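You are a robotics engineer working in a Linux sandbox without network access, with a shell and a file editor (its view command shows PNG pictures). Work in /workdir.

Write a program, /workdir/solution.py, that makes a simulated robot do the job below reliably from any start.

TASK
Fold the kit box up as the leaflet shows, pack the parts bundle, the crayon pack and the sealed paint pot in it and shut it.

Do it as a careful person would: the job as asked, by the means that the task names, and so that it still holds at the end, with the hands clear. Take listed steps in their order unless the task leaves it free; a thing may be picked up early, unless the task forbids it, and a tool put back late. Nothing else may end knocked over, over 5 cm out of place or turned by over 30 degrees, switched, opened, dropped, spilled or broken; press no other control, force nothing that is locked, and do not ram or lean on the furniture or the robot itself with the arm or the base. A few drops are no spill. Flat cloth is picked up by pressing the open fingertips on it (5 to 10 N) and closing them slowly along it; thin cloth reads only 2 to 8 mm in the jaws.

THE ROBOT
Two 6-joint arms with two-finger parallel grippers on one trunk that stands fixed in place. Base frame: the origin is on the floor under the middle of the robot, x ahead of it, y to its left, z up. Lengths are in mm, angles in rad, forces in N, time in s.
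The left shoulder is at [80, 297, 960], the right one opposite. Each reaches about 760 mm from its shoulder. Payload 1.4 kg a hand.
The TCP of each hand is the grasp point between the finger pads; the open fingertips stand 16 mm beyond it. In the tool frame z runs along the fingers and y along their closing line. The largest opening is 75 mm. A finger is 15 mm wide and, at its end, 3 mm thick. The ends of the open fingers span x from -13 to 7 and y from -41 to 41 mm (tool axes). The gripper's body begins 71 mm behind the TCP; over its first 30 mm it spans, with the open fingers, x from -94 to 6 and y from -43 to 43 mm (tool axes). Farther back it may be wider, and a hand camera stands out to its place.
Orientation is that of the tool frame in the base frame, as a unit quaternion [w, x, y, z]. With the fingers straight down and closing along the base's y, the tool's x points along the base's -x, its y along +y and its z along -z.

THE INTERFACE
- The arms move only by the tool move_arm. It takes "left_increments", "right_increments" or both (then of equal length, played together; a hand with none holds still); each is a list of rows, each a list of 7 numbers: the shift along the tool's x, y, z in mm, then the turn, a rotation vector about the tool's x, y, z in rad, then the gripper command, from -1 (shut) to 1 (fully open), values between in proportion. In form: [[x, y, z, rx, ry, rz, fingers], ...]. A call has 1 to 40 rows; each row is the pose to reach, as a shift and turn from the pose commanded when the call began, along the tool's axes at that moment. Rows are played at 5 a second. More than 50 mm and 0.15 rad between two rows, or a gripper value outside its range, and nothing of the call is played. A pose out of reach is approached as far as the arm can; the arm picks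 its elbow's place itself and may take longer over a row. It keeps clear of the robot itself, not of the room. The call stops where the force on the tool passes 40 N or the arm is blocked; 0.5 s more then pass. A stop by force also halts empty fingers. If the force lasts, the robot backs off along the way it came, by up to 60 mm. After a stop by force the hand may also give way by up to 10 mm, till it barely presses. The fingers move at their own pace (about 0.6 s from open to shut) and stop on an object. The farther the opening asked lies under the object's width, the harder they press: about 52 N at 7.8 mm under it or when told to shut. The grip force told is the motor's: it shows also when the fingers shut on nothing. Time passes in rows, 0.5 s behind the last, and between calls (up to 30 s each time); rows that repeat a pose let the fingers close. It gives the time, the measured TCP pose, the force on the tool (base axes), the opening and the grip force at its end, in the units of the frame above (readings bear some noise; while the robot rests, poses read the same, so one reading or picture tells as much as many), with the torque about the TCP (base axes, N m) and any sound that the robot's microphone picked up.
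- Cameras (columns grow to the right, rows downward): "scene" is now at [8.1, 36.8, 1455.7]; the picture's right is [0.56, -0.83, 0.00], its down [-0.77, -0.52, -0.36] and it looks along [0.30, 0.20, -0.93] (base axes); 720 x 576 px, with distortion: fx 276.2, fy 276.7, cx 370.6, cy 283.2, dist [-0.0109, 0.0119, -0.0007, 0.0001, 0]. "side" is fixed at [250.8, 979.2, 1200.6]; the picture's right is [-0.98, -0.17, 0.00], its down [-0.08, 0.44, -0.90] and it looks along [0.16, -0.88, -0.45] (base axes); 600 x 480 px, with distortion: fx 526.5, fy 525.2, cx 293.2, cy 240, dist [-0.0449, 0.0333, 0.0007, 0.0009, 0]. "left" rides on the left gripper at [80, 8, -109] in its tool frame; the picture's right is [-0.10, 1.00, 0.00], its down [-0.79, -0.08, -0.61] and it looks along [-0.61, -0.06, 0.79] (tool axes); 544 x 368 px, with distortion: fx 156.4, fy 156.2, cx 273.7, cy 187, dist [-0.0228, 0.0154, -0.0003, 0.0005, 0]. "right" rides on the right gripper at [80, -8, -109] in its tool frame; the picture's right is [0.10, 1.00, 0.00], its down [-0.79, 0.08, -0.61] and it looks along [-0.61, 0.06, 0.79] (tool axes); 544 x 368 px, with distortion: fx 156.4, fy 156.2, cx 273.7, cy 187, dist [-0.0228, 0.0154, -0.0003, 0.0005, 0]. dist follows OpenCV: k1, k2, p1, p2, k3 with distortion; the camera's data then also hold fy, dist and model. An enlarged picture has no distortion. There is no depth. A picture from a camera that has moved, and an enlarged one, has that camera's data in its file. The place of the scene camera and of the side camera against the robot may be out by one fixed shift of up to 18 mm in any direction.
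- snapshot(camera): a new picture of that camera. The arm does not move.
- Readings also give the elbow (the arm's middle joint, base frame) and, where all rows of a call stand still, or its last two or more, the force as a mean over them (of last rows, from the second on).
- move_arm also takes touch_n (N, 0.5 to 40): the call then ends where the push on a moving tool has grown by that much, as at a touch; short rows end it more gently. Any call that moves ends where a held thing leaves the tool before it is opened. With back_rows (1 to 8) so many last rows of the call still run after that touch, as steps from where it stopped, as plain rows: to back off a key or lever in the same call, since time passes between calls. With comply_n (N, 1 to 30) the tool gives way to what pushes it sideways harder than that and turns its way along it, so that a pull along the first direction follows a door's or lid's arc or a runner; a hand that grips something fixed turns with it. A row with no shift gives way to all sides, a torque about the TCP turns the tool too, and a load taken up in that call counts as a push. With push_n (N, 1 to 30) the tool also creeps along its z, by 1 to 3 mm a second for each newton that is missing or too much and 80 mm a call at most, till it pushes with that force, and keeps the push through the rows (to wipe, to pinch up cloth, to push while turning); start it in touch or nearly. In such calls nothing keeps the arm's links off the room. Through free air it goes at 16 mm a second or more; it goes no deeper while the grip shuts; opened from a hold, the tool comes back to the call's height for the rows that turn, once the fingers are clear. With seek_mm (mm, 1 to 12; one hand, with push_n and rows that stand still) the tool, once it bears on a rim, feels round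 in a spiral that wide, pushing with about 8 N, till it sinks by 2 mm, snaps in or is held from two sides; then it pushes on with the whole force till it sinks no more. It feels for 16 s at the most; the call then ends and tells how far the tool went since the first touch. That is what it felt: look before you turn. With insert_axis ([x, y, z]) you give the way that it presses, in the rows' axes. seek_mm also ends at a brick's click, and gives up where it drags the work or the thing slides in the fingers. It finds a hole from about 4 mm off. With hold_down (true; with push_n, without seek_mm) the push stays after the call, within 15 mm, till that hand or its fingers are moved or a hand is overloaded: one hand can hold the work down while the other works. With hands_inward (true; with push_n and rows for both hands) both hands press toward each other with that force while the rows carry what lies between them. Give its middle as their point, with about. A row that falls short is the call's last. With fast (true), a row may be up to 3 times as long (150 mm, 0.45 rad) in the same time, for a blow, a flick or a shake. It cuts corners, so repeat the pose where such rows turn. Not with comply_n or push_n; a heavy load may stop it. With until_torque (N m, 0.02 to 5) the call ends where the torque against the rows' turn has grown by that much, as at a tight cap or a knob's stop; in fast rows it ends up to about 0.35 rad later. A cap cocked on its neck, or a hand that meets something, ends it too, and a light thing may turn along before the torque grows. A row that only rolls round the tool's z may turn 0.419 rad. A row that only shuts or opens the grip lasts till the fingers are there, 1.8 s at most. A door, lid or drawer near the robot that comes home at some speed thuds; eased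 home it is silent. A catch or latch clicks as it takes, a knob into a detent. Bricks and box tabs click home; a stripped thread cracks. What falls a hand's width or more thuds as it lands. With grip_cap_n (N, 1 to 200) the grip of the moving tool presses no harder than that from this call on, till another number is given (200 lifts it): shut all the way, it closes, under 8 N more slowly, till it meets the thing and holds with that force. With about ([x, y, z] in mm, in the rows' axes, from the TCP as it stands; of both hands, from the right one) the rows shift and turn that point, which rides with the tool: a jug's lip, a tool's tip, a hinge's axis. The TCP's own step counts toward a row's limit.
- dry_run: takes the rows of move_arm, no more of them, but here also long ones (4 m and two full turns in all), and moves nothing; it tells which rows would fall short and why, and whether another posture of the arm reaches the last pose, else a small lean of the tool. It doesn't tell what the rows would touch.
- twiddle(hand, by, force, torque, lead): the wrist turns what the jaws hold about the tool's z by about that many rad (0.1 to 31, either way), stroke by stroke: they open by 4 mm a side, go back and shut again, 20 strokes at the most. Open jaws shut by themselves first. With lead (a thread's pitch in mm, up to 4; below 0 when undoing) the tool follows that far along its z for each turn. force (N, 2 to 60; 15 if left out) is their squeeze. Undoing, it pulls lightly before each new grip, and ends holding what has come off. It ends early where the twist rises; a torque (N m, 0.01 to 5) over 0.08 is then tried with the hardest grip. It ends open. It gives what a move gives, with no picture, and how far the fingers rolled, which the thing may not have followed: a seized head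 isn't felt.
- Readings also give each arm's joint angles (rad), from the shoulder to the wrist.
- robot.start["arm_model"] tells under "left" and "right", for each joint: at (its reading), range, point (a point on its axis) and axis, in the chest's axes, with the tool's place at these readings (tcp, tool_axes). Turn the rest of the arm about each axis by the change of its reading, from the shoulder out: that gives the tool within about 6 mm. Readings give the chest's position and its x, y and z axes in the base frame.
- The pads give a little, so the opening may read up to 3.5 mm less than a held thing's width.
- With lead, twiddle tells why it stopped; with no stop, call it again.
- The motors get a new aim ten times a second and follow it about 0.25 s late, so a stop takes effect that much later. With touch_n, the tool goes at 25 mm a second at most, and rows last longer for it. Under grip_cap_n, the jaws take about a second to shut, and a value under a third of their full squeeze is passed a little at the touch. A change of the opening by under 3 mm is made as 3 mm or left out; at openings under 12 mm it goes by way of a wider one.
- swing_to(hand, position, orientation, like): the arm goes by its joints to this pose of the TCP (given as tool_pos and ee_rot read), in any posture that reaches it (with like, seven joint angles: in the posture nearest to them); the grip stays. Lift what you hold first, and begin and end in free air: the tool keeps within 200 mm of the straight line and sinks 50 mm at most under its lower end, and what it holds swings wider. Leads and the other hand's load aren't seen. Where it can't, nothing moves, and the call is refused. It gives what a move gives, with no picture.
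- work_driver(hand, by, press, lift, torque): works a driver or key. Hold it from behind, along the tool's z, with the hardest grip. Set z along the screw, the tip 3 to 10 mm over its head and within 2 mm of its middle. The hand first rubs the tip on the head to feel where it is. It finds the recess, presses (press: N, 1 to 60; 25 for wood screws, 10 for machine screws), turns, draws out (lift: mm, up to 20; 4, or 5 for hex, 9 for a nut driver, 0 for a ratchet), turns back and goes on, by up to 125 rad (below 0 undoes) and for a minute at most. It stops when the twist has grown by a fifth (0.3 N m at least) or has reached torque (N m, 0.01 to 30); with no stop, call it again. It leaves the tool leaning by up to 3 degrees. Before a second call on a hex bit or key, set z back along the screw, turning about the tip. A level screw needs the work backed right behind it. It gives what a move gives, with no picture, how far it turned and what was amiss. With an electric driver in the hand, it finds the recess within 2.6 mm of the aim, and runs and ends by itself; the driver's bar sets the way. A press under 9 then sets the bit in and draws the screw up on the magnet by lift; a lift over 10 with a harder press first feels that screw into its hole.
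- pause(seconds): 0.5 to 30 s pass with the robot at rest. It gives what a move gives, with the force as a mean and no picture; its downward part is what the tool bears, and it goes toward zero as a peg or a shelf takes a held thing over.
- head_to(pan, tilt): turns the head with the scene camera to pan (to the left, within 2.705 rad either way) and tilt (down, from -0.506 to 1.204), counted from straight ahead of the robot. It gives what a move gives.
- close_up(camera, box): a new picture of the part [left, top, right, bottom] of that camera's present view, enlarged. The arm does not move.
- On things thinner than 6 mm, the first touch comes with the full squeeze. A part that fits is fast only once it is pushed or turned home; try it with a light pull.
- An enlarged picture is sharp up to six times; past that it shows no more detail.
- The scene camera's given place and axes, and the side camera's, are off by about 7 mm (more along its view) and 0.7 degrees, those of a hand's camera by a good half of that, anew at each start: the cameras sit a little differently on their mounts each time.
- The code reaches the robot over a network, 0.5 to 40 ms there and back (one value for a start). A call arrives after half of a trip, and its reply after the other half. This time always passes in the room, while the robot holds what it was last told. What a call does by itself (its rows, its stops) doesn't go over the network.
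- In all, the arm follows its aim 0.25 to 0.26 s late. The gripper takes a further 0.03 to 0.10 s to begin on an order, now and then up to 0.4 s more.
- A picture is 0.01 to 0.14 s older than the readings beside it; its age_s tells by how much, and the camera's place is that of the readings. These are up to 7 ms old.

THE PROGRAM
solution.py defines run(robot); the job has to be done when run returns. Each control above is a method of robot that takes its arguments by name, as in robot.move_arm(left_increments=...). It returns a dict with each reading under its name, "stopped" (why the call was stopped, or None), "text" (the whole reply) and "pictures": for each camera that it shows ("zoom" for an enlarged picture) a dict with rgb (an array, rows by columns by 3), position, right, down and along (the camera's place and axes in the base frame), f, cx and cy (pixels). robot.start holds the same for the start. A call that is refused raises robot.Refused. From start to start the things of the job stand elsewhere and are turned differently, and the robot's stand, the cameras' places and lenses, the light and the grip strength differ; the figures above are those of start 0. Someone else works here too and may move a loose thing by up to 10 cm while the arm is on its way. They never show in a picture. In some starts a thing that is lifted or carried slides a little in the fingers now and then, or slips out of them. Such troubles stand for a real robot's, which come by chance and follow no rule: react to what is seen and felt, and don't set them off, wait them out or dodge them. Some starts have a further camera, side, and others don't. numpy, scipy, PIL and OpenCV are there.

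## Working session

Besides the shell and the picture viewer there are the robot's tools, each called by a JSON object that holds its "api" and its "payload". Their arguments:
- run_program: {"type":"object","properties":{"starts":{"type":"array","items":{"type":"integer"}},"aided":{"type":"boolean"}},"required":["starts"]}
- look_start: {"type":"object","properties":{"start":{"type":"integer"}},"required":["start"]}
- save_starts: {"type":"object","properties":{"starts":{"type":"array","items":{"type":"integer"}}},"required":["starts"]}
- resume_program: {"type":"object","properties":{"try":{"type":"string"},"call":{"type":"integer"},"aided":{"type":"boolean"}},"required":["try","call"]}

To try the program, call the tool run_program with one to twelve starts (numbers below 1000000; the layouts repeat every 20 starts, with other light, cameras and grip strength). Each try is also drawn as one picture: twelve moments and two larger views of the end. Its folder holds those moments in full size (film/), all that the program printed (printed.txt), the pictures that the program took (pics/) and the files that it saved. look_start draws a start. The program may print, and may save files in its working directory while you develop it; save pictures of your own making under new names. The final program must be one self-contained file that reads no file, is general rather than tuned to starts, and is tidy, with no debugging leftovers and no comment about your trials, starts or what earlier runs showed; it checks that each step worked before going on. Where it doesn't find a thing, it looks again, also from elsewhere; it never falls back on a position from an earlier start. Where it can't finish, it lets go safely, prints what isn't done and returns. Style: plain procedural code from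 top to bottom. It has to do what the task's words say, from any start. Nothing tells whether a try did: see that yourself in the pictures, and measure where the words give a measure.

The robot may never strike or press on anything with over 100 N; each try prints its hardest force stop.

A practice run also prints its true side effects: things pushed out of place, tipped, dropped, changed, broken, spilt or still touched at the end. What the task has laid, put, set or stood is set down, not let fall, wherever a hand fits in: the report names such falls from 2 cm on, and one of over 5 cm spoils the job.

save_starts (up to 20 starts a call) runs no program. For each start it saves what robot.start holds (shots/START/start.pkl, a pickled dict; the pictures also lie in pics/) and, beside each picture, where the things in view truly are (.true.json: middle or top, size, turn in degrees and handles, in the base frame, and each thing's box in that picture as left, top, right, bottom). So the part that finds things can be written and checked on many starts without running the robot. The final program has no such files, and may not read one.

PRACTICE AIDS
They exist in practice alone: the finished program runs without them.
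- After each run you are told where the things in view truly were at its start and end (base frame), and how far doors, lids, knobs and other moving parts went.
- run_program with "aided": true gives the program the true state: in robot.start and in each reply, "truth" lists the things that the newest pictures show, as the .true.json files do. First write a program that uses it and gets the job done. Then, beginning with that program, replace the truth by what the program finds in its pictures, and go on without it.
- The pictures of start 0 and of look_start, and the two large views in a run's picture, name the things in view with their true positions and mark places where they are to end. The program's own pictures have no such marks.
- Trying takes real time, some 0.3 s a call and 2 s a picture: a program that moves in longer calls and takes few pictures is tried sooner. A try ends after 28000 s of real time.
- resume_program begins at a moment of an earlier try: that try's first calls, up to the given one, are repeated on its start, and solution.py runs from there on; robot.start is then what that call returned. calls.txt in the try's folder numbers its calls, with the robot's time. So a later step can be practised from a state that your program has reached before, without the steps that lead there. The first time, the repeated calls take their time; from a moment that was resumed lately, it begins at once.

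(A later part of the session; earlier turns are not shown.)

```bash
cd /workdir; cat job.py
```

```text
from dev import *

# Places (x, y, heading) to which the box may be carried.
PLACES = np.stack(np.meshgrid(np.arange(320, 490, 10), np.arange(0, 270, 10), np.arange(20, 56, 4)), axis=-1).reshape(-1, 3)
NOSE = (6, 3.3, 16)
CREASE_PUSH = (0, 0, -25)
OVERBEND = {"left": 152, "right": 144}


def best(hand, options):
    """The first of these options that leaves the arm enough room, else the one that leaves most."""
    return list(options)[np.minimum(margins(hand, options, place()[None])[:, 0], 0.15).argmax()]


def best_place(stages, grips, lid=()):
    """Where the box leaves most room for these stages, keeps clear of all else and has these corners of the lid before
    the robot's shelf, and the grip that takes it there. None where it is better left."""
    places = np.vstack([place(), PLACES])
    RB, tB = frames(places)
    spots = lambda points: tB[:, None] + np.array(points) @ RB.swapaxes(1, 2)
    room = np.min([margins(*stage, places).max(axis=0) for stage in stages], axis=0)
    for corner in lid:
        room = np.minimum(room, (spots([(*corner, 0)])[:, 0, 0] - SHELF[0]) / 100)
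    outline = np.concatenate([(points + np.roll(points, 1, axis=0) * k) / (1 + k) for points in corners(S["angle"]) for k in (0, 1)])
    clear = (lookup("clear", spots(outline)) + 0.6 * outline[:, 2]).min(axis=1) - 4
    borne = lookup("table", spots([(u, v, 0) for u in (-94, 94) for v in (-81, 118)])).min(axis=1) + 25
    held = margins(*grips, places)
    held = np.minimum(held, held[:, :1])
    score = np.min([room, held.max(axis=0) + 0.08, clear / 100, borne / 100, np.full(len(room), 0.25)], axis=0)
    k = (score - np.linalg.norm((places - places[0]) * [1, 1, 3], axis=1) / 4000).argmax()
    print("  place", places[0].round(), "%.2f ->" % room[0], places[k].round(), (100 * np.array([room[k], held.max(axis=0)[k], clear[k] / 100, borne[k] / 100])).round())  #dev
    if room[0] < 0.1 and score[k] > room[0] + 0.04:
        return places[k], grips[1][list(grips[1])[held[:, k].argmax()]][0]


def carry(hand, target):
    """Slide the box, which this hand holds, to another place."""
    leg = aimed(hand, pace=14, wait=2)
    S["box"] = tuple(part[0] for part in frames(target[None]))
    follow(hand, leg)
    settle(hand, 2); say(hand, "carried")


def pinch(hand, leg, thick=CARD):
    """From before it, take the card between the fingertips."""
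    follow(hand, backed(leg, 6, opening=44, pace=15), dict(leg, opening=26, pace=5), dict(leg, opening=0, wait=3), grip_cap_n=200); say(hand, "pinch")
    if not thick - 2 < width(hand) < thick + 3:
        raise Stuck("the fingers did not get hold of the card")


def let_go(hand, opening=34, back=45):
    leg = aimed(hand, opening=opening)
    follow(hand, dict(leg, wait=2), backed(leg, back)); say(hand, "off")


def take_wall(hand, leg, thick=CARD, back=42):
    travel(hand, backed(leg, back, opening=44), 62)
    look(hand)
    pinch(hand, leg, thick)


def facing(lean, aside):
    """The right hand's axes at the front wall: closing across it, leaning out by `lean` and to the left by `aside`."""
    return rot(np.radians(lean) * X) @ axes(180, aside, 180)


def at_front(*poses):
    """The right hand's options for these poses (u, v, z, lean) at the front wall."""
    return "right", {aside: [step(p, facing(lean, aside), 0, (6, 0, 16)) for *p, lean in poses] for aside in range(10, 41, 6)}


def front_grips():
    return at_front((-10, -79, 22, 0), (-10, -79, 62, 0))


def hold_front(grip=None):
    """The right hand holds the box by its front wall."""
    if not S["holds"]:
        take_wall("right", grip or front_grips()[1][best(*front_grips())][0], 8.4)
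        S["holds"] = True


def free_front():
    if S["holds"]:
        let_go("right")
        S["holds"] = False


def arrange(*stages):
    """Where these stages would leave the arms too little room, carry the box by a wall to a better place."""
    lid_up = S["angle"].get("back wall", 0) > 20
    sides = [(u, lean) for u, which in zip((-94, 94), HANDS) for lean in (0, 15, 30) if S["angle"].get(which + " side", 0) > 60]
    grips = front_grips() if lid_up else ("left", {(u, lean): [step([u, 0, z], axes(90, lean, 90)) for z in (20, 60)] for u, lean in sides})
    found = sides and best_place(stages, grips, [(-119, 240)] if lid_up else [])
    if found and lid_up:
        free_front()
        hold_front(found[1])
        carry("right", found[0])
    elif found:
        take_wall("left", found[1])
        carry("left", found[0])
        let_go("left")


def inner_tip(side, width):
    return (0, side * (width / 2 + 1.6), 16)


def outer_pad(side, width):
    return (0, -side * width / 2, 16)


def raised(leg, by, **more):
    return dict(leg, p=leg["p"] + by * Z, push=np.zeros(3), **more)


def pin(leg):
    """Set one of the left fingertips down on the card, then press."""
    follow("left", raised(leg, 5, pace=12))
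    settle("left")
    follow("left", raised(leg, -2, pace=3), dict(leg, pace=4)); say("left", "pin", leg["point"])


def side_hinge(which):
    """The middle of a side's hinge, and the heading from there into the box."""
    return (np.array([-94, 0, CARD]), 0) if which == "left" else (np.array([94, 0, CARD]), 180)


def by_rim(hinge, inward, side, angle, radius=19, push=0, **more):
    """The left hand's leg that holds a side at this angle, with the fingertips that far from its hinge."""
    along = np.sin(np.radians(angle)) * Z - np.cos(np.radians(angle)) * heading(inward)
    return step(hinge - CARD / 2 * Z + radius * along, axes(inward + 90 * side, max(angle - 90, -4), inward), 0,
                push=(0, 0, -push), **more)


def side_stage(which):
    hinge, inward = side_hinge(which)
    return "left", {side: [step(hinge - 44 * heading(inward), axes(inward + 90 * side, -6, inward), 44, outer_pad(side, 44), CREASE_PUSH)]
                    + [by_rim(hinge, inward, side, *pose) for pose in ((76, 58), (90,), (120,), (OVERBEND[which],))] for side in (1, -1)}


def crease(hinge, inward, side):
    """With one fingertip on the card beside a side's hinge, the other lifts the edge beyond it. Tells whether it held."""
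    R = lambda lean: axes(inward + 90 * side, lean, inward)
    tip = lambda w=None: inner_tip(side, width("left") if w is None else w)
    spot, span, down = hinge + 5 * heading(inward), SIDE + 1.8, CREASE_PUSH
    pin(step(spot, R(-3.3), span + 7, tip(span + 7), down))
    follow("left", *[step(spot, None, span + k, tip(span + max(k, 0)), down, wait=2 * (k == -9)) for k in (3.7, 0.4, -3, -9)],
           grip_cap_n=19); say("left", "squeezed", tip())
    for lean in (24, 36):
        move("left", spot, R(lean), span - 9, tip(), down, pace=12); say("left", f"crease {lean}", tip())
    held = width("left") > span - 7.7
    follow("left", step(spot, None, None, tip(), pace=10), step(spot + 16 * Z, None, None, tip(), pace=8)); say("left", "up", tip())
    return held


def scoop(hinge, inward, side):
    """Take a slightly raised side by its rim, and fold it up. Tells whether the fingers had it."""
    n, foot, R = heading(inward), hinge * [1, 1, 0], axes(inward + 90 * side, -6, inward)
    under = lambda out, z, w, **more: step(foot - (SIDE + out) * n + z * Z, R, w, outer_pad(side, w), **more)
    rim = lambda angle, **more: by_rim(hinge, inward, side, angle, 25, **more)
    follow("left", under(3, 22, 44, pace=20), under(3, 6, 44, pace=10))
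    settle("left")
    follow("left", under(1, 0, 44, pace=3, wait=1))
    follow("left", under(-4, 1, 26, pace=4, wait=2), under(-9, 7, 14, pace=4, wait=2), grip_cap_n=200)
    follow("left", step(foot - 10 * n + 18 * Z, R, 0, pace=7), rim(85, pace=7, wait=1)); say("left", "scooped")
    follow("left", rim(105), rim(120, wait=4)); say("left", "over")
    held = width("left") > 0.8
    follow("left", rim(100), rim(76))
    let_go("left", 44, 33)
    return held


def overbend(hinge, inward, side, most):
    """Take a standing side by its face and lay it far over, so that it springs back to upright."""
    rim = lambda angle, **more: by_rim(hinge, inward, side, angle, **more)
    pinch("left", rim(70))
    follow("left", rim(100), rim(120, push=2), rim(132, push=4, pace=15), rim(most, push=6, pace=15, wait=25)); say("left", "bent")
    held = width("left") > 0.8
    follow("left", rim(130), rim(110), rim(86))
    let_go("left", 40)
    if not held:
        raise Stuck("the side slipped out of the fingers")


def fold_side(which, later):
    arrange(side_stage(which), *later)
    name, (hinge, inward), side = which + " side", side_hinge(which), best(*side_stage(which))
    travel("left", step(hinge + 55 * Z, axes(inward + 90 * side), 46, inner_tip(side, 46)))
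    look("left")
    if S["angle"].get(name, 0) < 35:
        held = crease(hinge, inward, side)
        S["angle"][name] = 15 if held else 5
        if not held or not scoop(hinge, inward, side):
            raise Stuck(f"the {name} did not come up")
        S["angle"][name] = 58
        look("left")
    overbend(hinge, inward, side, OVERBEND[which])
    S["angle"][name] = 82


EAR_PATHS = {  # From the wall's corner, inward and outward: the pinned tip, the lean, and the other tip's way and tilt.
    "front": ((55, 12), 5, ((-21, 12, 0), (-14, 20, 0), (-7, 28, 0), (1, 33, 0), (9, 35, 0), (15, 35, 0), (21, 33, 0), (26, 29, 0),
                            (28, 24, 0), (27, 15, 0), (23, 6, 0), (19.5, -3, 0), (17, -11, 0))),
    "back": ((55, -3), 7, ((-16, 22, 20), (-7, 30, 26), (2, 35, 30), (10, 36, 30), (17, 34, 30), (24, 30, 30), (29, 23, 30),
                           (31, 14, 27), (29, 4, 20), (26, -6, 10), (22, -15, 3), (18, -22, 0), (15.5, -25, 0)))}


def ear_legs(which, end):
    flip = np.array([1 if which == "left" else -1, 1 if end == "back" else -1])
    pivot, lean, path = EAR_PATHS[end]
    spot, legs = np.array([*(flip * (np.array([-94, 78.1]) + pivot)), CARD]), []
    for x, y, tilt in path:
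        d = flip * np.subtract(pivot, (x, y))
        way, w = np.degrees(np.arctan2(d[1], d[0])), np.hypot(*d) / np.cos(np.radians(lean)) - 1.6
        legs.append(step(spot, axes(way + 90 * flip[0], lean, way) @ rot(-np.radians(tilt) * Y), w,
                         np.add(inner_tip(flip[0], w), [min(tilt, 6), 0, 0]), (0, 0, -16), pace=15))
    return legs


def ear_stage(which, end):
    legs = ear_legs(which, end)
    return "left", {0: legs[::3] + [raised(legs[0], 50), raised(legs[7], 50)]}


def fold_ear(which, end, later):
    """One fingertip holds the card down while the other goes round the ear's hinge."""
    arrange(ear_stage(which, end), *later)
    name, legs = f"{which} {end} ear", ear_legs(which, end)
    travel("left", raised(legs[0], 50))
    look("left")
    pin(legs[0])
    follow("left", *legs[1:], grip_cap_n=200); say("left", "swept", legs[-1]["point"])
    follow("left", dict(legs[-1], wait=25), *[dict(leg, pace=25) for leg in legs[11:6:-1]], raised(legs[7], 0), raised(legs[7], 50)); say("left", "off")
    S["angle"][name] = 72 if end == "front" else 92
    if look("left", name, guesses=(25,)) < (55 if end == "front" else 80):
        raise Stuck(f"the {name} does not stay in")


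def tipped(tilt, push=(0, 0, 0), pace=25.0, out=18):
    """The left hand's leg that tips the box, held by its right side, about the lid's hinge."""
    R, pivot, lean = rot(-np.radians(tilt) * X), np.array([0, 121.0, 0]), rot(np.radians(out) * Y)
    return step(pivot + R @ ([94, 54, 1] + lean @ (10 * Z) - pivot), R @ lean @ axes(90, 22, 90), 0, push=push, pace=pace)


def front_stages():
    return (("left", {0: [backed(tipped(0), 58), tipped(0), tipped(32), tipped(0, out=0)]}),
            at_front((-25, -150, 190, 10), (-25, -126, 110, 10), (-25, -94, 55, 5), (-25, -75, 10, 0)))


def guide(hand, legs, extra=0, within=3.5, tries=2, shift=lambda: 0):
    """Follow the legs against a load, pushing harder where the hand falls short. Gives that extra push."""
    for leg in legs:
        for _ in range(tries):
            follow(hand, dict(leg, p=leg["p"] + shift(), push=leg["push"] + extra))
            miss, arms = leg["p"] + shift() - where(hand, leg["point"]), levers(hand, S["goal"][hand], leg["point"])
            extra = np.clip(extra + 0.8 * np.linalg.solve(arms.T / STIFF @ arms, miss / 1000), -9, 9); say(hand, f"guide {miss.round()} {extra.round()}", leg["point"])
            if np.linalg.norm(miss) < within:
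                break
    return extra


def raise_front(aside):
    """The left hand tips the box and lowers it again past the right hand's fingers."""
    beside = lambda v, z, lean, **more: step([-25, v, z], facing(lean, aside), 0, NOSE, **more)
    follow("left", *[tipped(t) for t in (8, 16, 24, 32)]); say("left", "tipped")
    travel("right", beside(-150, 190, 10), 190)
    follow("right", beside(-140, 108, 10), beside(-126, 108, 10)); say("right", "beside", NOSE)
    pic((0, -40, 60), 150)
    path = np.array([(32, -126, 108, 10), (24, -120, 104, 10), (16, -115, 92, 10), (8, -106, 76, 8), (0, -94, 55, 5)])
    for rows in np.linspace(path[:-1], path[1:], 4, axis=1)[:, 1:]:
        legs = {"left": [tipped(t, (0, -2, 0), pace=99) for t in rows[:, 0]],
                "right": [beside(*row, push=(0, 2, 2), pace=99) for row in rows[:, 1:]]}
        send({hand: motor_rows(hand, path_goals(hand, legs[hand])) for hand in HANDS}); say("right", "lower", NOSE)
    follow("left", tipped(0, (0, -2, -8)))
    follow("left", tipped(0, (0, -4, -12), out=-1)); say("left", "upright")
    pic((0, -40, 40), 130)


def roll_over(aside):
    """The right hand's inner finger rolls the wall's top over and down, the other follows outside the wall."""
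    leg = lambda v, z, w, push, **more: step([-25, v, z], facing(0, aside), w, (6, w / 2 + 3.3, 16), push, pace=7, **more)
    arc = lambda a, force: leg(-82.5 + 30 * np.sin(np.radians(a)), 39 + 30 * np.cos(np.radians(a)), 40,
                               force * np.array([0, np.cos(np.radians(a + 15)), -np.sin(np.radians(a + 15))]))
    extra = guide("right", [arc(0, 3), arc(20, 6.5)])
    extra = guide("right", [arc(36, 8), arc(48, 9), leg(-61, 55, 40, (0, 6, -9))], extra, tries=3)
    extra = guide("right", [leg(-65, 47, 40, (0, 3, -14)), leg(-65, 39, 40, (0, 2, -18), wait=3)], extra, tries=3)
    pic((0, -80, 30), 110)
    guide("right", [leg(-56, 34, 38, (0, 1, -8)), leg(-55, 26, 34, (0, -1, -8)), leg(-57, 14, 28, (0, 0, -7)), leg(-59, 4, 24, (0, 0, -4))])
    pic((0, -80, 30), 110)


def click_home(aside):
    """Squeeze the double wall, then press on its top till the tabs click into their slots."""
    leg = lambda z, w, force=0, v=0, **more: step([-25, v - 79, z], facing(0, aside), w, (6, 0, 16), (0, 0, -force), **more)
    for v in (1, -1.5, 3.5):
        follow("right", *[leg(3, w, 3, pace=4, wait=1) for w in (22, 18, 14, 10)], leg(3, 0, 3, wait=3), grip_cap_n=200); say("right", "squeezed", (6, 0, 16))
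        if not 6 < width("right") < 11:
            raise Stuck("the front wall did not roll over")
        follow("left", tipped(0, (0, 0, -6), out=0))
        follow("right", leg(4, 0, 0, wait=2))
        shift_box(np.eye(3), (where("right", (6, 0, 16)) - [0, -79, 0]) * Y); say("right", "wall", (6, 0, 16))
        if not S["clicks"]:
            follow("right", leg(4, 24, wait=2), leg(52, 24))
            anchor("right")
            follow("right", leg(50, 0, 0, v, wait=2))
            settle("right")
            follow("right", leg(38, 0, 0, v, pace=3)); say("right", "on top", (6, 0, 16))
            for force in (9, 16, 22, 28):
                if not S["clicks"] and where("right", (6, 0, 16))[2] > 30:
                    follow("right", leg(39, 0, force, v, pace=5, wait=2)); say("right", f"press {force}", (6, 0, 16))
            follow("right", raised(aimed("right"), 0, pace=8), leg(55, 0), leg(55, 34, wait=2))
        if S["clicks"]:
            return
        follow("right", leg(4, 30, pace=8))
    raise Stuck("the front wall's tabs did not click")


def fold_front():
    arrange(*front_stages())
    aside = best(*front_stages()[1])
    take_wall("left", tipped(0), back=58)
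    raise_front(aside)
    keep("raised")
    roll_over(aside)
    keep("rolled")
    click_home(aside)
    let_go("right", 34, 15)
    park("right")
    let_go("left", 40, 58)
    S["angle"].update({"front wall": 90, "wall top": 82, "inner wall": 98, "left front ear": 90, "right front ear": 90,
                       "left side": 88, "right side": 88})


def by_wall(grip, tilt, push=0, turn=None, **more):
    """The left hand's leg that tips the tray, held by its right side, about the back wall's hinge."""
    (v, lean), (R, t) = grip, tray_pose(tilt)
    return step(R @ [94, v, 14] + t, axes(90, lean + (tilt if turn is None else turn), 90), 0, push=(0, 0, -push), **more)


def back_stage():
    return "left", {grip: [backed(by_wall(grip, 0), 42)] + [by_wall(grip, tilt) for tilt in (0, 45, 70, 93)]
                    for grip in ((-20, -10), (0, -10), (20, 0), (-20, -20), (0, -20), (20, -15), (40, -5), (40, -20))}


def raise_back():
    """The tray is stood on its back wall, which creases that hinge, and set down where the lid has room to rise."""
    arrange(back_stage())
    grip = best(*back_stage())
    take_wall("left", by_wall(grip, 0))
    follow("left", *[by_wall(grip, tilt, push, pace=18) for tilt, push in ((15, 3), (30, 4), (45, 5), (60, 7), (78, 9), (93, 9))]); say("left", "tipped")
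    follow("left", by_wall(grip, 93, 9, wait=25), by_wall(grip, 70, 3), by_wall(grip, 46)); say("left", "back")
    S["angle"].update({"back wall": 42, "lid": 8})
    down = [by_wall(grip, tilt, 2, turn=28 - grip[1], pace=12) for tilt in (34, 20, 8, 0)]
    found = best_place(push_stages(CREASING), ("left", {0: [by_wall(grip, 46), down[-1], backed(down[-1], 45)]}), [(-132, 260), (-85, 308)])
    if found:
        carry("left", found[0])
    follow("left", *down, grip_cap_n=6); say("left", "down")
    let_go("left", 40)
    if survey("back wall", "lid", guesses=(5,)) < 22:
        raise Stuck("the back wall does not stay up")


def survey(*free, guesses=()):
    """The left hand looks at the box and its raised lid."""
    travel("left", step([-30, 50, 225], axes(180, 10, 180), 50), 225)
    return look("left", *free, guesses=guesses)


def opened():
    """The angle at which back wall and lid together stand."""
    return S["angle"]["back wall"] + S["angle"]["lid"]


def on_lid(total, radius):
    """A point of the lid's outside, when back wall and lid together stand at that angle."""
    wall = min(total - 10, 90)
    R, t = panel_pose("lid", {"back wall": wall, "lid": total - wall})
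    return R @ [0, 118.5 + radius, 0] + t


# How far out the lid's top edge is, and the fingertip's way from upright on: the angle, its distance from the hinge, the lean.
CREASING = (183, ((112, 140, 0), (124, 105, 8), (136, 90, 16), (147, 90, 22)))
SHUTTING = (154.6, ((112, 110, 0), (120, 80, 8), (128, 60, 15), (140, 58, 20), (150, 58, 24), (158, 58, 26)))
LID_CREASED = {"back wall": 47, "lid": 26}


def push_legs(way):
    """The left hand pushes the lid over: by its top edge till it is past upright, then by a fingertip on its face."""
    (top, path), R = way, lambda lean: axes(180, lean, 90)
    legs = [step(on_lid(total, top), R(-8), 75, (0, -43.4, -4), pace=14) for total in np.linspace(opened(), 102, 5)]
    return ([dict(legs[0], p=legs[0]["p"] + 28 * Y)] + legs
            + [step(on_lid(total, radius), R(lean), 75, (0, -40.8, 16), (0, -1, -1), pace=10) for total, radius, lean in path])


def push_stages(way):
    return ("left", {0: push_legs(way)[::2]}), at_front((0, -100, 45, 25), (0, -87, 22, 25), (0, -62, 46, 9))


def push_lid(way):
    """With the right hand's shut fingers before the front wall, so that the box can't slide, push the lid over."""
    arrange(*push_stages(way))
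    free_front()
    R = facing(25, best(*push_stages(way)[1]))
    travel("right", step([0, -100, 45], R, 0, NOSE), 62)
    follow("right", step([0, -92, 22], R, 0, NOSE, pace=10), step([0, -84, 22], R, 0, NOSE, pace=5)); say("right", "stop", NOSE)
    legs = push_legs(way)
    travel("left", legs[0], way[0] + 50); say("left", "behind", legs[0]["point"])
    follow("left", *legs[1:]); say("left", f"pushed {legs[-1]['p']}", legs[-1]["point"])
    pic((0, 0, 70), 130)
    return legs


def crease_lid():
    legs = push_lid(CREASING)
    follow("left", dict(legs[-1], wait=20), *[dict(leg, pace=22) for leg in legs[-2:1:-1]]); say("left", "back")
    S["angle"].update(LID_CREASED)
    survey("lid", "back wall", guesses=(8, 45))
    if opened() < 55:
        raise Stuck("the lid does not stay up")


def on_panel(name, grip, angles, **more):
    """The leg that brings the fingertips to a grip (place and axes on the flat blank), with the hinges at these angles."""
    R, t = panel_pose(name, {**S["angle"], **angles})
    return step(R @ grip[0] + t, R @ grip[1], 0, **more)


def wing_leg(which, slant, angle, lid=()):
    out = 1 if which == "right" else -1
    grip = [out * 114, 246, CARD / 2], rot(-out * np.radians(slant) * Z) @ np.column_stack([-out * X, -out * Z, -Y])
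    return on_panel(which + " wing", grip, {which + " wing": angle, **dict(lid)})


def wing_stage(which, lid=()):
    return "left", {slant: [wing_leg(which, slant, angle, lid) for angle in (0, 55, 110, 166)]
                    + [backed(wing_leg(which, slant, angle, lid), 45) for angle in (0, 94)] for slant in (12, 6, 18, 0)}


def fold_wing(which):
    """The wing is pinched from the lid's top and rolled far over, so that it springs back to square."""
    name = which + " wing"
    arrange(wing_stage(which))
    hold_front()
    slant = best(*wing_stage(which))
    start = max(0, S["angle"].get(name, 0))
    travel("left", backed(wing_leg(which, slant, start), 45, opening=50), 225)
    look("left", "lid", "back wall")
    pinch("left", wing_leg(which, slant, start))
    pic((0, 100, 110), 130)
    follow("left", *[wing_leg(which, slant, angle) for angle in np.linspace(start, 166, 9)]); say("left", "rolled")
    follow("left", dict(wing_leg(which, slant, 166), wait=25), *[wing_leg(which, slant, angle) for angle in (145, 128, 110, 94)])
    let_go("left", 22, 50)
    S["angle"][name] = 89


def flap_legs(slant, u):
    """The flap is folded while the lid is laid back, for the hand can't lean far enough forward."""
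    grip = [u, 286, CARD / 2], rot(np.radians(slant) * Z) @ np.column_stack([-X, -Z, -Y])
    return [on_panel("flap", grip, {"flap": angle, "back wall": S["angle"]["back wall"] - part * (opened() - 30)})
            for angle, part in ((0, 0), (30, 0.3), (60, 0.6), (90, 0.9), (115, 1), (90, 0.9), (66, 0.6), (62, 0.35))]


def flap_stage():
    return "left", {way: legs[:5] + [backed(legs[0], 42), backed(legs[-1], 42)]
                    for way in ((0, 0), (15, 20), (30, 40), (45, 45)) for legs in [flap_legs(*way)]}


def fold_flap():
    arrange(flap_stage())
    hold_front()
    way = best(*flap_stage())
    travel("left", backed(flap_legs(*way)[0], 42, opening=50), 225)
    look("left", "lid", "back wall")
    legs = flap_legs(*way)
    pinch("left", legs[0])
    follow("left", *legs[1:4], dict(legs[4], wait=10)); say("left", f"most {way}")
    pic((0, 100, 110), 130)
    follow("left", *legs[5:])
    let_go("left", 30, 42)
    S["angle"].update({"flap": 60, "back wall": S["angle"]["back wall"] - 0.35 * (opened() - 30)})
    if survey("flap", "lid", "back wall", "left wing", "right wing", guesses=(10,)) < 35:
        raise Stuck("the flap does not stay folded")


def over_hinge(total, push, **more):
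    """The left hand's leg that has one fingertip on the lid and the other behind the back wall."""
    spot, lean = on_lid(total, 58), np.interp(total, [158, 180], [28, 24])
    w = (84 - spot[1]) / np.cos(np.radians(lean)) - 3.3
    return step(spot, axes(180, lean, 90), w, (0, -w / 2 - 3.3, 16), push, **more)


def shut():
    """The left hand brings the lid down, and a finger of the right hand tucks the flap in behind the front wall."""
    survey("lid", "back wall")
    push_lid(SHUTTING)
    keep("ajar")
    aside = best(*push_stages(SHUTTING)[1])
    front, rear = lambda: where("left", (0, -width("left") / 2 - 3.3, 16)), lambda: where("left", (0, width("left") / 2, 16))
    shift = lambda: (rear() - [0, 82.85, 0]) * Y
    leg = lambda v, z, push=0, lean=9: step([0, v, z], facing(lean, aside), 0, NOSE, (0, push, 0), pace=6)
    lower = guide("left", [over_hinge(158, (0, -1, -2), pace=5)], 0, 4, 3)
    follow("right", dict(leg(-104, 30, 0, 20), pace=25), leg(-104, 60))
    extra = guide("right", [leg(-86, 58, 1), leg(-74, 50, 3)], 0, 3, 1, shift)
    for v in (-64, -60, -56):
        extra = guide("right", [leg(v, 47, 6)], extra, 3.5, 2, shift)
        pic((0, -30, 50), 110)
        guide("left", [over_hinge(176, (0, -4, -11), pace=3, wait=3)], lower, 3, 2)
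        pic((0, -30, 50), 110)
        if front()[2] < 46:
            break
        guide("left", [over_hinge(160, (0, -1, -2), pace=3)], lower, 4, 2)
    follow("right", dict(leg(-100, 50), pace=25))
    guide("left", [over_hinge(182, (0, -2, -14), pace=3, wait=10)], lower, 3, 2)
    follow("left", dict(over_hinge(181, (0, 0, -4)), opening=75, point=np.array([0, -40.8, 16]), wait=2))
    move("left", where("left") + [0, 60, 90], pace=15); say("left", "off")
    park("right")
    S["angle"].update({"back wall": 88, "lid": 93, "flap": 85})
    survey("lid", "back wall", guesses=(45, 65))
    if opened() < 168:
        raise Stuck("the lid does not stay shut")


def back_off():
    """Both hands let go of what they touch and draw back."""
    for hand in HANDS:
        anchor(hand)
        leg = aimed(hand)
        if leg["p"][2] < 230 and not (S["holds"] and hand == "right"):
            swing(hand, S["goal"][hand], S["goal"][hand], opening=max(width(hand), 30))
            swing(hand, eased(hand, backed(leg, 45), backed(leg, 45)["p"][2]))


def attempt(job, *details, tries=3):
    """Do one step, and try again where its check fails."""
    S["firmness"] = 1.0
    for again in range(tries)[::-1]:
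        try:
            return job(*details)
        except (Stuck, S["robot"].Refused) as trouble:
            print("FAIL", job.__name__, details[:2] if job != fold_side else details[0], str(trouble)[:90]); keep(f"fail{S['robot'].n}")  #dev
            if not again or S.get("once"):
                raise
            S["firmness"] *= 0.88 if "force" in str(trouble) else 1
            back_off()


def fold_tray():
    later = [ear_stage("left", "front"), ear_stage("right", "front"), *front_stages()]
    attempt(fold_side, "right", [], tries=5)
    attempt(fold_side, "left", later, tries=5)
    keep("sides")
    attempt(fold_ear, "left", "front", later[1:])
    attempt(fold_ear, "right", "front", later[2:])
    keep("ears")
    attempt(fold_front, tries=1)
    keep("front")


def fold_back():
    attempt(fold_ear, "left", "back", [ear_stage("right", "back"), back_stage()])
    attempt(fold_ear, "right", "back", [back_stage()])
    keep("backears")
    attempt(raise_back)
    keep("up")


def fold_lid():
    attempt(crease_lid)
    keep("creased")
    attempt(fold_wing, "right")
    attempt(fold_wing, "left")
    keep("wings")
    attempt(fold_flap)
    keep("flap")
```

```bash
cd /workdir; cat pack.py; cat dev.py; cat x1.py; cat go.py; cat show.sh
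```

```text
from job import *

# The goods: length, width and height, and the place in the box.
GOODS = {"parts bundle": ((84, 50, 16), (30, 32)), "crayon pack": ((74, 40, 17), (32, -33)), "paint pot": ((38, 38, 24), (-42, 0))}
CORNER = (6, 0, 16)


def marks(name, yaw, flank):
    """Seen from above: where one of the goods is light, and where it is coloured. Its side shows as far as `flank`."""
    at = np.stack(np.meshgrid(*[np.arange(-64, 65)] * 2, indexing="ij"), axis=-1)
    block = lambda l, w, side=0: np.any([(np.abs((at - side * k * flank) @ rot(np.radians(yaw) * Z)[:2, :2]) < [l / 2, w / 2]).all(axis=-1)
                                         for k in (0, 0.5, 1)], axis=0)
    disc = lambda radius, side=0: np.linalg.norm(at - side * flank, axis=-1) < radius
    if name == "paint pot":
        return (disc(19.5) | disc(19.5, 0.25)) & ~disc(14.5), disc(13)
    if name == "parts bundle":
        return block(38, 51, 0.3), block(76, 42) & ~block(44, 50)
    return block(75, 41, 1), block(70, 36)


def locate(cam, name, near, within):
    """The place (u, v) and heading of one of the goods in a picture, and how well it matches (up to 1)."""
    high, eye, floor = GOODS[name][0][2], cam["position"], 5
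    seen = colours(cam, near, within + 64, floor + high, dimmest=-0.5)
    light = seen["white"] | seen["yellow"] & (name == "crayon pack")
    light = cv2.morphologyEx(np.float32(light), cv2.MORPH_CLOSE, np.ones((3, 3)))
    coloured = {"paint pot": seen["orange"] | seen["yellow"] | seen["card"], "parts bundle": seen["card"], "crayon pack": seen["yellow"]}
    share = lambda image, mask: cv2.matchTemplate(np.float32(image), np.float32(mask / mask.sum()), cv2.TM_CCORR)
    found = []
    for yaw in (0,) if name == "paint pot" else range(0, 180, 3):
        mark, rest = marks(name, yaw, (eye[:2] - near[:2]) * high / (eye[2] - floor))
        around = (cv2.dilate(np.uint8(mark), np.ones((11, 11))) > 0) & ~mark
        match = share(light, mark) - share(light, around) - 0.5 * share(~coloured[name], rest)
        found.append((match.max(), *(near[:2] - within + np.unravel_index(match.argmax(), match.shape)), yaw))
    return np.array(max(found)[1:]), max(found)[0]


def find_goods():
    """With both arms parked, the head's camera finds the three goods, and the box if that has been moved."""
    for hand in HANDS:
        park(hand)
    found = {}
    for pan, spot in ((0.15, (540, 10)), (-0.3, (500, -200)), (0.5, (500, 200)), (0, (330, 0))):
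        S["reply"] = S["robot"].head_to(pan=pan, tilt=1.05)
        near, cam = to_box(np.array([*spot, TABLE]), np.eye(3))[0], scene_picture()
        R, t, _, count = find_box(cam, S["angle"], doubt=(4, 0.008)); print("  scene box", t, count, np.degrees(rotvec(R)[2]))  #dev
        if count >= 40 and np.linalg.norm(t) + 100 * np.linalg.norm(rotvec(R)) > 20:
            shift_box(R, t)
            found = {}
            continue
        middle, size = project(cam, near), np.array(cam["rgb"].shape[1::-1])
        cam = scene_picture([int(k) for k in (*np.maximum(middle - size / 5.5, 0), *np.minimum(middle + size / 5.5, size))])
        for name in GOODS:
            x, match = locate(cam, name, near, 310); told_good(name, x, match, cam)  #dev
            if match > 0.5 and name not in found:
                found[name] = x
        if len(found) == len(GOODS):
            return found
    raise Stuck("not all the goods are to be seen")


def extent(name, yaw):
    """Half of what one of the goods takes up along u and v."""
    half = np.array(GOODS[name][0][:2]) / 2
    return half if name == "paint pot" else np.abs(rot(np.radians(yaw) * Z)[:2, :2]) @ half


def spare(spots, half, others):
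    """The least gap that a thing at each of these spots leaves to the box's walls and to the other goods."""
    gaps = [(np.abs(spots - x[:2]) - half - extent(name, x[2])).max(axis=-1) for name, x in others.items()]
    return np.min([([87, 74] - np.abs(spots - [0, 3]) - half).min(axis=-1), *gaps], axis=0)


def beside(name, p, camera, tilt, z, **more):
    """The leg that has the fingers on both sides of one of the goods at p, with their lowest corners at height z, or
    as much higher as keeps the camera off the table."""
    ahead = np.interp(tilt, (0, 40, 55), (14, -2, -5)) + (0 if name == "paint pot" else 10)
    return step([*p[:2], max(z, tilt - 39)] + ahead * heading(camera), axes(camera, tilt, camera), point=CORNER, **more)


def room_for(hand, *legs):
    return min(pose_joints(hand, leg["p"], leg["R"], leg["point"])[1] for leg in legs)


def plan_grasp(name, x, slot, hands, room=0.06):
    """The hand, the camera's heading and the least tilt with which one of the goods can be taken and put in its slot."""
    for hand in hands:
        cameras = [toward_shoulder(hand, np.array([*x[:2], 0]))[0]] if name == "paint pot" else [x[2], x[2] + 180]
        for tilt in range(16, 58 if name == "paint pot" else 38, 3):
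            for camera in cameras:
                legs = [beside(name, *way, tilt, z) for way in ((x, camera), (slot, 180)) for z in (0, 54)]
                u, v, z = legs[0]["p"] + legs[0]["R"] @ (HAND_BALLS[2, :3] - CORNER)
                if room_for(hand, *legs) > room and (z > 58 or abs(u) > 122 or v < -110):
                    return hand, camera, tilt


def aim_at(hand, name, x):
    """From above it, the hand's camera tells where one of the goods is."""
    cam = in_box_frame(hand, hand_picture(hand))
    x, match = locate(cam, name, x, 125); told_good(name, x, match, cam)  #dev
    if match < 0.42:
        raise Stuck(f"the {name} is not to be seen")
    return x


def on_top(name, x, z=0, **more):
    """The right hand's leg that has its shut fingertips on the near end of a flat thing, leaning as little as will reach."""
    (length, _, high), middle = GOODS[name][0], np.array([*x[:2], 0])
    back = toward_shoulder("right", middle)[0]
    along = heading(x[2]) * np.sign(heading(x[2]) @ heading(back))
    legs = [step(middle + (length / 2 - 17) * along + (high + 5 + z) * Z, axes(back + 90, lean, back), 0, **more) for lean in range(10, 66, 4)]
    return next((leg for leg in legs if room_for("right", leg, raised(leg, 35 - z)) > 0.04), legs[-1])


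def draw_near(name, x, slot):
    """What lies too far off to be gripped is drawn nearer with the fingertips on its top."""
    travel("right", on_top(name, x, 35))
    x = aim_at("right", name, x)
    leg = on_top(name, x, pace=8)
    back = heading(toward_shoulder("right", leg["p"])[0])
    far = next((far for far in range(20, 150, 10) if plan_grasp(name, x + far * back, slot, ["right"])), 150) + 15
    end = dict(leg, p=leg["p"] + far * back - 5 * Z, push=-4 * Z, wait=2)
    follow("right", raised(leg, 35, pace=20), raised(leg, 10, pace=12))
    settle("right", 2)
    follow("right", raised(leg, -5, pace=4), dict(leg, p=leg["p"] - 3 * Z, push=-5 * Z, wait=1)); say("right", "on top")
    follow("right", end); say("right", "drawn")
    follow("right", raised(end, 0), raised(end, 40))


def put_in(name, x, packed):
    """Take one of the goods and set it down in the box, clear of those that are packed."""
    (_, wide, _), usual = GOODS[name]
    spots = np.stack(np.meshgrid(np.arange(-70, 71, 2), np.arange(-55, 56, 2)), axis=-1).reshape(-1, 2)
    slot = spots[(np.minimum(spare(spots, extent(name, 0) + [0, 6], packed), 4) - np.linalg.norm(spots - usual, axis=1) / 40).argmax()]
    plan = plan_grasp(name, x, slot, HANDS[::-1]); print("  plan", name, x, slot, plan)  #dev
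    if not plan:
        return draw_near(name, x, slot)
    hand, camera, tilt = plan
    travel(hand, beside(name, x, camera, tilt, 60, opening=wide + 24))
    x = aim_at(hand, name, x)
    plan = plan_grasp(name, x, slot, [hand], 0.01)
    if not plan:
        raise Stuck(f"the {name} is out of reach")
    at = lambda z, **more: beside(name, x, *plan[1:], z, **more)
    over = lambda z, **more: beside(name, slot, 180, plan[2], z, **more)
    follow(hand, at(54), at(32, pace=12))
    settle(hand, 1.5)
    follow(hand, at(1, pace=6, wait=1)); say(hand, "down", CORNER)
    if where(hand, CORNER)[2] > at(7)["p"][2] + 8:
        raise Stuck(f"the fingers did not get round the {name}")
    follow(hand, at(2, opening=0, wait=6), grip_cap_n=28); say(hand, "grip", CORNER)
    if abs(width(hand) - wide + 2) > 6:
        raise Stuck(f"the fingers did not get hold of the {name}")
    way_back = [pose_joints(hand, leg["p"], leg["R"], CORNER)[0] for leg in (at(54), at(20), at(2))]
    try:
        follow(hand, at(54, pace=12), over(54, pace=18)); say(hand, "over", CORNER)
        look(hand)
        follow(hand, over(54))
    except Stuck:
        swing(hand, *way_back)
        raise
    if width(hand) < wide - 10:
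        raise Stuck(f"the {name} slipped out of the fingers")
    follow(hand, over(30, pace=10))
    settle(hand, 1.5)
    follow(hand, over(3, pace=6), over(3, push=-2 * Z, wait=2)); say(hand, "set", CORNER)
    follow(hand, over(3, opening=wide + 9, wait=3), over(54, pace=12)); say(hand, "off", CORNER)


def pack():
    """Till all the goods lie in the box, the nearest one that does not is put in."""
    slots = "right", {0: [beside(name, slot, 180, 34, z) for name, (_, slot) in GOODS.items() for z in (0, 54)]}
    for _ in range(12):
        arrange(slots, *push_stages(SHUTTING))
        free_front()
        goods = find_goods()
        packed = {name: x for name, x in goods.items()
                  if spare(x[:2], extent(name, x[2]), {other: y for other, y in goods.items() if other != name}) > -4}
        if len(packed) == len(goods):
            return
        name = min(goods.keys() - packed.keys(), key=lambda name: toward_shoulder("right", goods[name] * [1, 1, 0])[1])
        keep(f"good{S['robot'].n}")
        try:
            put_in(name, goods[name], packed)
        except Stuck as trouble:
            print("FAIL", trouble)  #dev
            back_off()
    raise Stuck("not all the goods are in the box")


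def run(robot):
    steps = [("folding the box", (fold_tray, fold_back, fold_lid)), ("packing the goods", (lambda: attempt(pack, tries=2),)),
             ("shutting the box", (lambda: attempt(shut),))]
    begin(robot)
    try:
        attempt(calibrate)
        keep("cal")
        while steps:
            for part in steps[0][1]:
                part()
            keep(steps[0][0].split()[0])
            steps.pop(0)
    except (Stuck, robot.Refused) as trouble:
        print(f"Not done: {', '.join(name for name, _ in steps)} ({trouble}).")
        S["holds"] = False
        back_off()
    for hand in HANDS:
        park(hand)
import pickle,sys,glob,time
from see import *
np.set_printoptions(precision=1,suppress=True,linewidth=170)
def truth(r=None): return {t['name'].replace('kit box ',''):t for t in (r or S['reply']).get('truth',[])}
SH={'left side':'LS','right side':'RS','left front ear':'LFE','right front ear':'RFE','front wall':'FW','wall top':'WT','inner wall':'IW','left back ear':'LBE','right back ear':'RBE','back wall':'BW','lid':'LID','left lid wing':'LW','right lid wing':'RW','lid flap':'FL','flap':'FL','left wing':'LW','right wing':'RW'}
def angles():
    t=truth(); b=t.get('kit box')
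    la=S.setdefault('la',{}); ch=[k for k in SH if k in t and abs(t[k]['now']-la.get(k,0))>1.5]
    la.update({k:t[k]['now'] for k in ch})
    s=' '.join(f"{SH[k]}={t[k]['now']:.0f}" for k in ch)
    if b:
        k=(b['centre'],b['yaw'],b['tilt'])
        if k!=S.get('lastb'): s+=" box %d,%d,%d %d t%s"%(*k[0],k[1],k[2])
        S['lastb']=k
    return s
class Count:
    def __init__(s,robot,n=0): s.robot=robot; s.n=n; s.start=robot.start; s.Refused=robot.Refused
    def __getattr__(s,k):
        f=getattr(s.robot,k)
        def g(**kw):
            s.n+=1; r=f(**kw)
            if 'truth' in r: S.setdefault('tr',{}).update(truth(r))
            return r
        return g
def keep(name='state'):
    S['n']=S['robot'].n; print('KEEP',name,'call',S['n'],'t',S['reply']['clock'],summary())
    pickle.dump({k:v for k,v in S.items() if k not in('robot','told')},open(name+'.pkl','wb'))
def summary():
    t=S.get('tr',{}); b=t.get('kit box')
    return ' '.join(f"{SH[k]}={t[k]['now']:.0f}" for k in SH if k in t and abs(t[k]['now'])>3)+(' box %d,%d %d'%(*b['centre'][:2],b['yaw']) if b else '')
def restore(robot,f):
    a,b=f.split('/'); S.update(pickle.load(open(glob.glob(f'/workdir/runs/{a}*/{b}.pkl')[0],'rb'))); S['robot']=Count(robot,S['n']); S['told']=told_
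def say(h,tag='',point=TIP):
    r=S['reply']; R=to_box(*chain(h,true_joints(h))[:2])[1]
    print(tag,h[0],where(h,point),'lean',np.degrees(np.arcsin(-R[:2,2])).round(0),'F',(S['box'][0].T@r[h+'_wrist_force']).round(0),'w%.1f'%r[h+'_width'],angles())
def pic(p=(0,0,20),half=110,cam='side'):
    if not S.get('pics') or cam not in S['cams']: return
    c=S['cams'][cam]; u,v=project(c,to_base(np.array(p,float),np.eye(3))[0]); H,W=c['rgb'].shape[:2]
    hv=half*H/W; u=np.clip(u,half,W-half); v=np.clip(v,hv,H-hv)
    return S['robot'].close_up(camera=cam,box=[int(u-half),int(v-hv),int(u+half),int(v+hv)])['pictures']['zoom']
def begin(robot):
    wake(Count(robot)); S['cams']=robot.start['pictures']; S['told']=told_
def overlay(cam,fit,k=2):
    R,t,ang,_=fit; view=carried(cam,R.T,-R.T@t)
    im=cv2.resize(cam['rgb'][...,::-1].copy(),None,fx=k,fy=k)
    n,p,w=silhouette(view,ang)
    for q in project(view,folded(n,p,ang)): cv2.circle(im,tuple(((q+.5)*k*16-8).astype(int).tolist()),16,(0,255,0),-1,cv2.LINE_AA,4)
    return im
def told_(hand,picture,free,guesses,fits):
    true={k.replace('lid wing','wing').replace('lid flap','flap'):v['now'] for k,v in S.get('tr',{}).items() if 'now' in v}
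    R,t,ang,n=max(fits,key=lambda f:f[3]); b=S.get('tr',{}).get('kit box'); RB,tB=S['box']
    pickle.dump(dict(cam=in_box_frame(hand,picture),prior=dict(S['angle']),free=free,guesses=guesses,true=true,fits=fits,box=S['box'],hand=hand,tb=b),open(f"look{S['robot'].n:03d}.pkl",'wb'))
    err=(RB.T@(tB+RB@t-[*b['centre'][:2],740]))[:2].round(0) if b else ''
    print(f"  look{S['robot'].n}",hand[0],[f[3] for f in fits],t[:2].round(0),'%.1f'%np.degrees(rotvec(R)[2]),'err',err,' '.join(f'{SH[k]}={ang[k]:.0f}/{true.get(k,np.nan):.0f}' for k in free))
def told_good(name,x,match,cam):
    tr=S.get('tr',{}); t=tr.get(name.replace('paint','sealed paint')); b=tr.get('kit box'); s=''
    if t and b:
        p=rot(-np.radians(b['yaw'])*Z)@(np.array(t['centre'])-[*b['centre'][:2],740]); s='true %s %d'%(p.round(),(t['yaw']-b['yaw'])%180)
    pickle.dump(dict(cam=cam,name=name,x=x,s=s),open(f"good{S['robot'].n:03d}{name[:2]+name[3]}.pkl",'wb'))
    print(f"  good{S['robot'].n}",name,x.round(),'%.2f'%match,s)
from pack import *
def trial(which,lean0=-2.5,side=None,leans=(6,14,22,30,38),cap=19,push=25,lat=0,v=0,pace=12):
    hinge,inward=side_hinge(which); hinge=hinge+v*Y
    side=side or best(*side_stage(which))
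    R = lambda lean: axes(inward + 90 * side, lean, inward)
    tip = lambda w=None: inner_tip(side, width("left") if w is None else w)
    spot, span, down = hinge + 5 * heading(inward), SIDE + 1.8, np.array((0,0,-push))
    travel("left", step(hinge + 55 * Z, axes(inward + 90 * side), 46, inner_tip(side, 46)))
    look("left")
    print('--',which,lean0,side,cap,push,lat)
    pin(step(spot, R(lean0), span + 7, tip(span + 7), down))
    follow("left", *[step(spot, None, span + k, tip(span + max(k, 0)), down, wait=2 * (k == -9)) for k in (3.7, 0.4, -3, -9)], grip_cap_n=cap); say("left", "squeezed g%.0f"%S['reply']['left_grip_force'], tip())
    for lean in leans:
        move("left", spot, R(lean), span - 9, tip(), down+lat*heading(inward), pace=pace); say("left", f"crease {lean} g%.0f"%S['reply']['left_grip_force'], tip()); pic(hinge-22*heading(inward)+8*Z,28)
    follow("left", step(spot, None, None, tip(), pace=10), step(spot + 16 * Z, None, None, tip(), pace=8)); say("left", "up", tip())
def trial2(which,lean0=-3.3,side=None,plan=((8,19),(14,26),(22,26),(30,26),(38,26)),cap=19,push=25,inside=5,pace=12,shut=9):
    hinge,inward=side_hinge(which)
    side=side or best(*side_stage(which))
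    R = lambda lean: axes(inward + 90 * side, lean, inward)
    tip = lambda w=None: inner_tip(side, width("left") if w is None else w)
    spot, span, down = hinge + inside * heading(inward), SIDE + inside - 3.2, np.array((0,0,-push))
    travel("left", step(hinge + 55 * Z, axes(inward + 90 * side), 46, inner_tip(side, 46)))
    look("left")
    print('--',which,lean0,side,cap,push,inside)
    pin(step(spot, R(lean0), span + 7, tip(span + 7), down))
    follow("left", *[step(spot, None, span + k, tip(span + max(k, 0)), down, wait=2 * (k == -9)) for k in (3.7, 0.4, -3, -9)], grip_cap_n=cap); say("left", "squeezed g%.0f"%S['reply']['left_grip_force'], tip())
    for lean,cap,push in plan:
        move("left", spot, R(lean), SIDE+1.8-shut, tip(), (0,0,-push), pace=pace, grip_cap_n=cap); say("left", f"crease {lean} g%.0f"%S['reply']['left_grip_force'], tip()); pic(hinge-22*heading(inward)+8*Z,28)
    follow("left", step(spot, None, None, tip(), pace=10), step(spot + 16 * Z, None, None, tip(), pace=8)); say("left", "up", tip())
def trial3(which,plan,lean0=-3.3,side=None,cap=19,push=24,inside=7,pace=12,shut=8):
    hinge,inward=side_hinge(which)
    side=side or best(*side_stage(which))
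    R = lambda lean,tilt=0: axes(inward + 90 * side, lean, inward)@rot(-np.radians(tilt)*Y)
    tip = lambda w=None: inner_tip(side, width("left") if w is None else w)
    spot, span, down = hinge + inside * heading(inward), SIDE + inside - 3.2, np.array((0,0,-push))
    travel("left", step(hinge + 55 * Z, axes(inward + 90 * side), 46, inner_tip(side, 46)))
    look("left")
    print('--',which,lean0,side,cap,push,inside)
    pin(step(spot, R(lean0), span + 7, tip(span + 7), down))
    follow("left", *[step(spot, None, span + k, tip(span + max(k, 0)), down, wait=2 * (k == -9)) for k in (3.7, 0.4, -3, -9)], grip_cap_n=cap); say("left", "squeezed g%.0f"%S['reply']['left_grip_force'], tip())
    for lean,tilt in plan:
        x=6*np.sign(tilt)
        move("left", spot+x*R(0)[:,0], R(lean,tilt), SIDE+1.8-shut, np.add(tip(),[x,0,0]), down, pace=pace); say("left", f"crease {lean} {tilt} g%.0f"%S['reply']['left_grip_force'], tip())
    follow("left", step(spot, None, None, tip(), pace=10), step(spot + 16 * Z, None, None, tip(), pace=8)); say("left", "up", tip())
def trial4(which,plan,lean0=-6,side=None,cap=11,push=25,inside=14,pace=12,shut=9):
    hinge,inward=side_hinge(which)
    side=side or best(*side_stage(which))
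    R = lambda lean: axes(inward + 90 * side, lean, inward)
    tip = lambda w=None: inner_tip(side, width("left") if w is None else w)
    spot, span, down = hinge + inside * heading(inward), SIDE + inside - 3.2, np.array((0,0,-push))
    travel("left", step(hinge + 55 * Z, axes(inward + 90 * side), 46, inner_tip(side, 46)))
    look("left")
    print('--',which,lean0,side,cap,push,inside)
    pin(step(spot, R(-2.3), span + 7, tip(span + 7), down))
    follow("left", *[step(spot, None, span + k, tip(span + max(k, 0)), down, wait=2 * (k == -9)) for k in (3.7, 0.4, -3, -9)], grip_cap_n=cap); say("left", "squeezed g%.0f"%S['reply']['left_grip_force'], tip())
    for lean,cap in plan:
        move("left", spot, R(lean), span-shut, tip(), down, pace=pace, wait=1, grip_cap_n=cap); say("left", f"crease {lean} g%.0f"%S['reply']['left_grip_force'], tip())
    follow("left", step(spot, None, None, tip(), pace=10), step(spot + 16 * Z, None, None, tip(), pace=8)); say("left", "up", tip())
def trial5(which,plan,lean0=-3,side=None,cap=18,push=23,inside=7,pace=12,shut=10):
    hinge,inward=side_hinge(which)
    side=side or best(*side_stage(which))
    R = lambda lean: axes(inward + 90 * side, lean, inward)
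    tip = lambda w=None: inner_tip(side, width("left") if w is None else w)
    spot, span, down = hinge + inside * heading(inward), SIDE + inside - 3.2, np.array((0,0,-push))
    travel("left", step(hinge + 55 * Z, axes(inward + 90 * side), 46, inner_tip(side, 46)))
    look("left")
    print('--',which,lean0,side,cap,push,inside)
    pin(step(spot, R(lean0), span + 7, tip(span + 7), down))
    follow("left", *[step(spot, None, span + k, tip(span + max(k, 0)), down, wait=2 * (k == -9)) for k in (3.7, 0.4, -3, -9)], grip_cap_n=cap); say("left", "squeezed g%.0f"%S['reply']['left_grip_force'], tip())
    for lean,cap,P,H in plan:
        move("left", spot, R(lean), span-shut, tip(), H*heading(inward)-P*Z, pace=pace if lean<9 else S.get("slow",pace)); say("left", f"crease {lean} g%.0f"%S['reply']['left_grip_force'], tip()); twist("",side,inward,lean)
    follow("left", step(spot, None, None, tip(), pace=10), step(spot + 16 * Z, None, None, tip(), pace=8)); say("left", "up", tip())
def trial6(which,leans=(10,17,24,34),side=None,cap=17,push=24,first=-2.2,last=1.8,inside=27,pace=12,n=8):
    hinge,inward=side_hinge(which)
    side=side or best(*side_stage(which))
    R = lambda lean: axes(inward + 90 * side, lean, inward)
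    tip = lambda w=None: inner_tip(side, width("left") if w is None else w)
    spot, span, down = hinge + inside * heading(inward), SIDE + inside - 3.2, np.array((0,0,-push))
    travel("left", step(hinge + 55 * Z, axes(inward + 90 * side), 70, inner_tip(side, 46)))
    look("left")
    print('--',which,side,cap,push,inside)
    level=lambda w: -np.degrees(CARD/(w+3.3))
    follow("left", step(spot+5*Z, R(-1.5), span + 5, tip(span + 5),pace=12)); settle("left")
    follow("left", step(spot-2*Z, R(-1.5), span + 5, tip(span + 5),pace=3), step(spot, R(-1.5), span + 5, tip(span + 5),(0,0,-12),pace=5))
    follow("left", *[step(spot, None, span + k, tip(span + max(k, 0)), (0,0,-12), wait=2 * (k <0)) for k in (1.7, -2)], grip_cap_n=cap); say("left", "touched g%.0f"%S['reply']['left_grip_force'], tip())
    w=width("left"); edge=where("left",outer_pad(side,w))*[1,1,0]; print(edge)
    at=lambda w,extra,**m: step(edge,R(level(w)+extra),w,outer_pad(side,w),down,**m)
    follow("left", at(w-2,first,pace=5,wait=1)); say("left", "rocked g%.0f"%S['reply']['left_grip_force'], tip())
    for k,(a,b) in enumerate(zip(np.linspace(w-2,36,n+1)[1:],np.linspace(first,last,n+1)[1:])):
        follow("left", at(a,b,pace=99)); say("left", "close %.0f %.1f g%.0f"%(a,b,S['reply']['left_grip_force']), tip())
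        if width("left")>a+3.2: break
    spot=where("left",tip())*[1,1,0]+CARD*Z
    for lean in leans:
        move("left", spot, R(lean), 28, tip(), down, pace=pace); say("left", f"crease {lean} g%.0f"%S['reply']['left_grip_force'], tip()); twist("",side,inward,lean)
    follow("left", step(spot, None, None, tip(), pace=10), step(spot + 16 * Z, None, None, tip(), pace=8)); say("left", "up", tip())
def twist(tag,side,inward,lean):
    R=to_box(*chain("left",true_joints("left"))[:2])[1]; e=np.degrees(rotvec(R@axes(inward+90*side,lean,inward).T))
    print('    err',e.round(1),'T',(S['box'][0].T@S['reply']['left_ft_torque']).round(2).tolist(),'q-aim',np.degrees(read_joints("left")-S['aim']['left']).round(1))
def twist(tag,side,inward,lean):
    (p0,R0),(p1,R1)=chain("left",read_joints("left"))[:2],chain("left",S['aim']['left'])[:2]
    print('    lag %.0f mm %.1f deg'%(np.linalg.norm(p1-p0),np.degrees(np.linalg.norm(rotvec(R0.T@R1)))),'T',(S['box'][0].T@S['reply']['left_ft_torque']).round(2).tolist())
"go.py 'python statements' : write solution.py for an experiment"
import sys
body='\n        '.join(sys.argv[1:])
open('/workdir/solution.py','w').write(f'''import sys,traceback; sys.path.insert(0,'/workdir')
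from pack import *
def run(robot):
    try:
        {body}
    except Stuck as e: print('END',e)
    except Exception: traceback.print_exc(file=sys.stdout)
    print('\\n'*1200+' '*1200)
''')
#!/bin/bash
# show.sh pattern [run] : lines of a run's starts (default newest run)
r=${2:-$(ls runs | tail -1 | cut -c1-3)}
for d in runs/${r}*; do echo "== $d"; grep -E "$1" $d/printed.txt | grep -v '^ *$' | sed 's/\. / /g; s/\.\]/]/g; s/\[ */[/g; s/  */ /g; s/,74[0-9] / /; s/ t0$//' | cut -c1-${W:-130}; done
```

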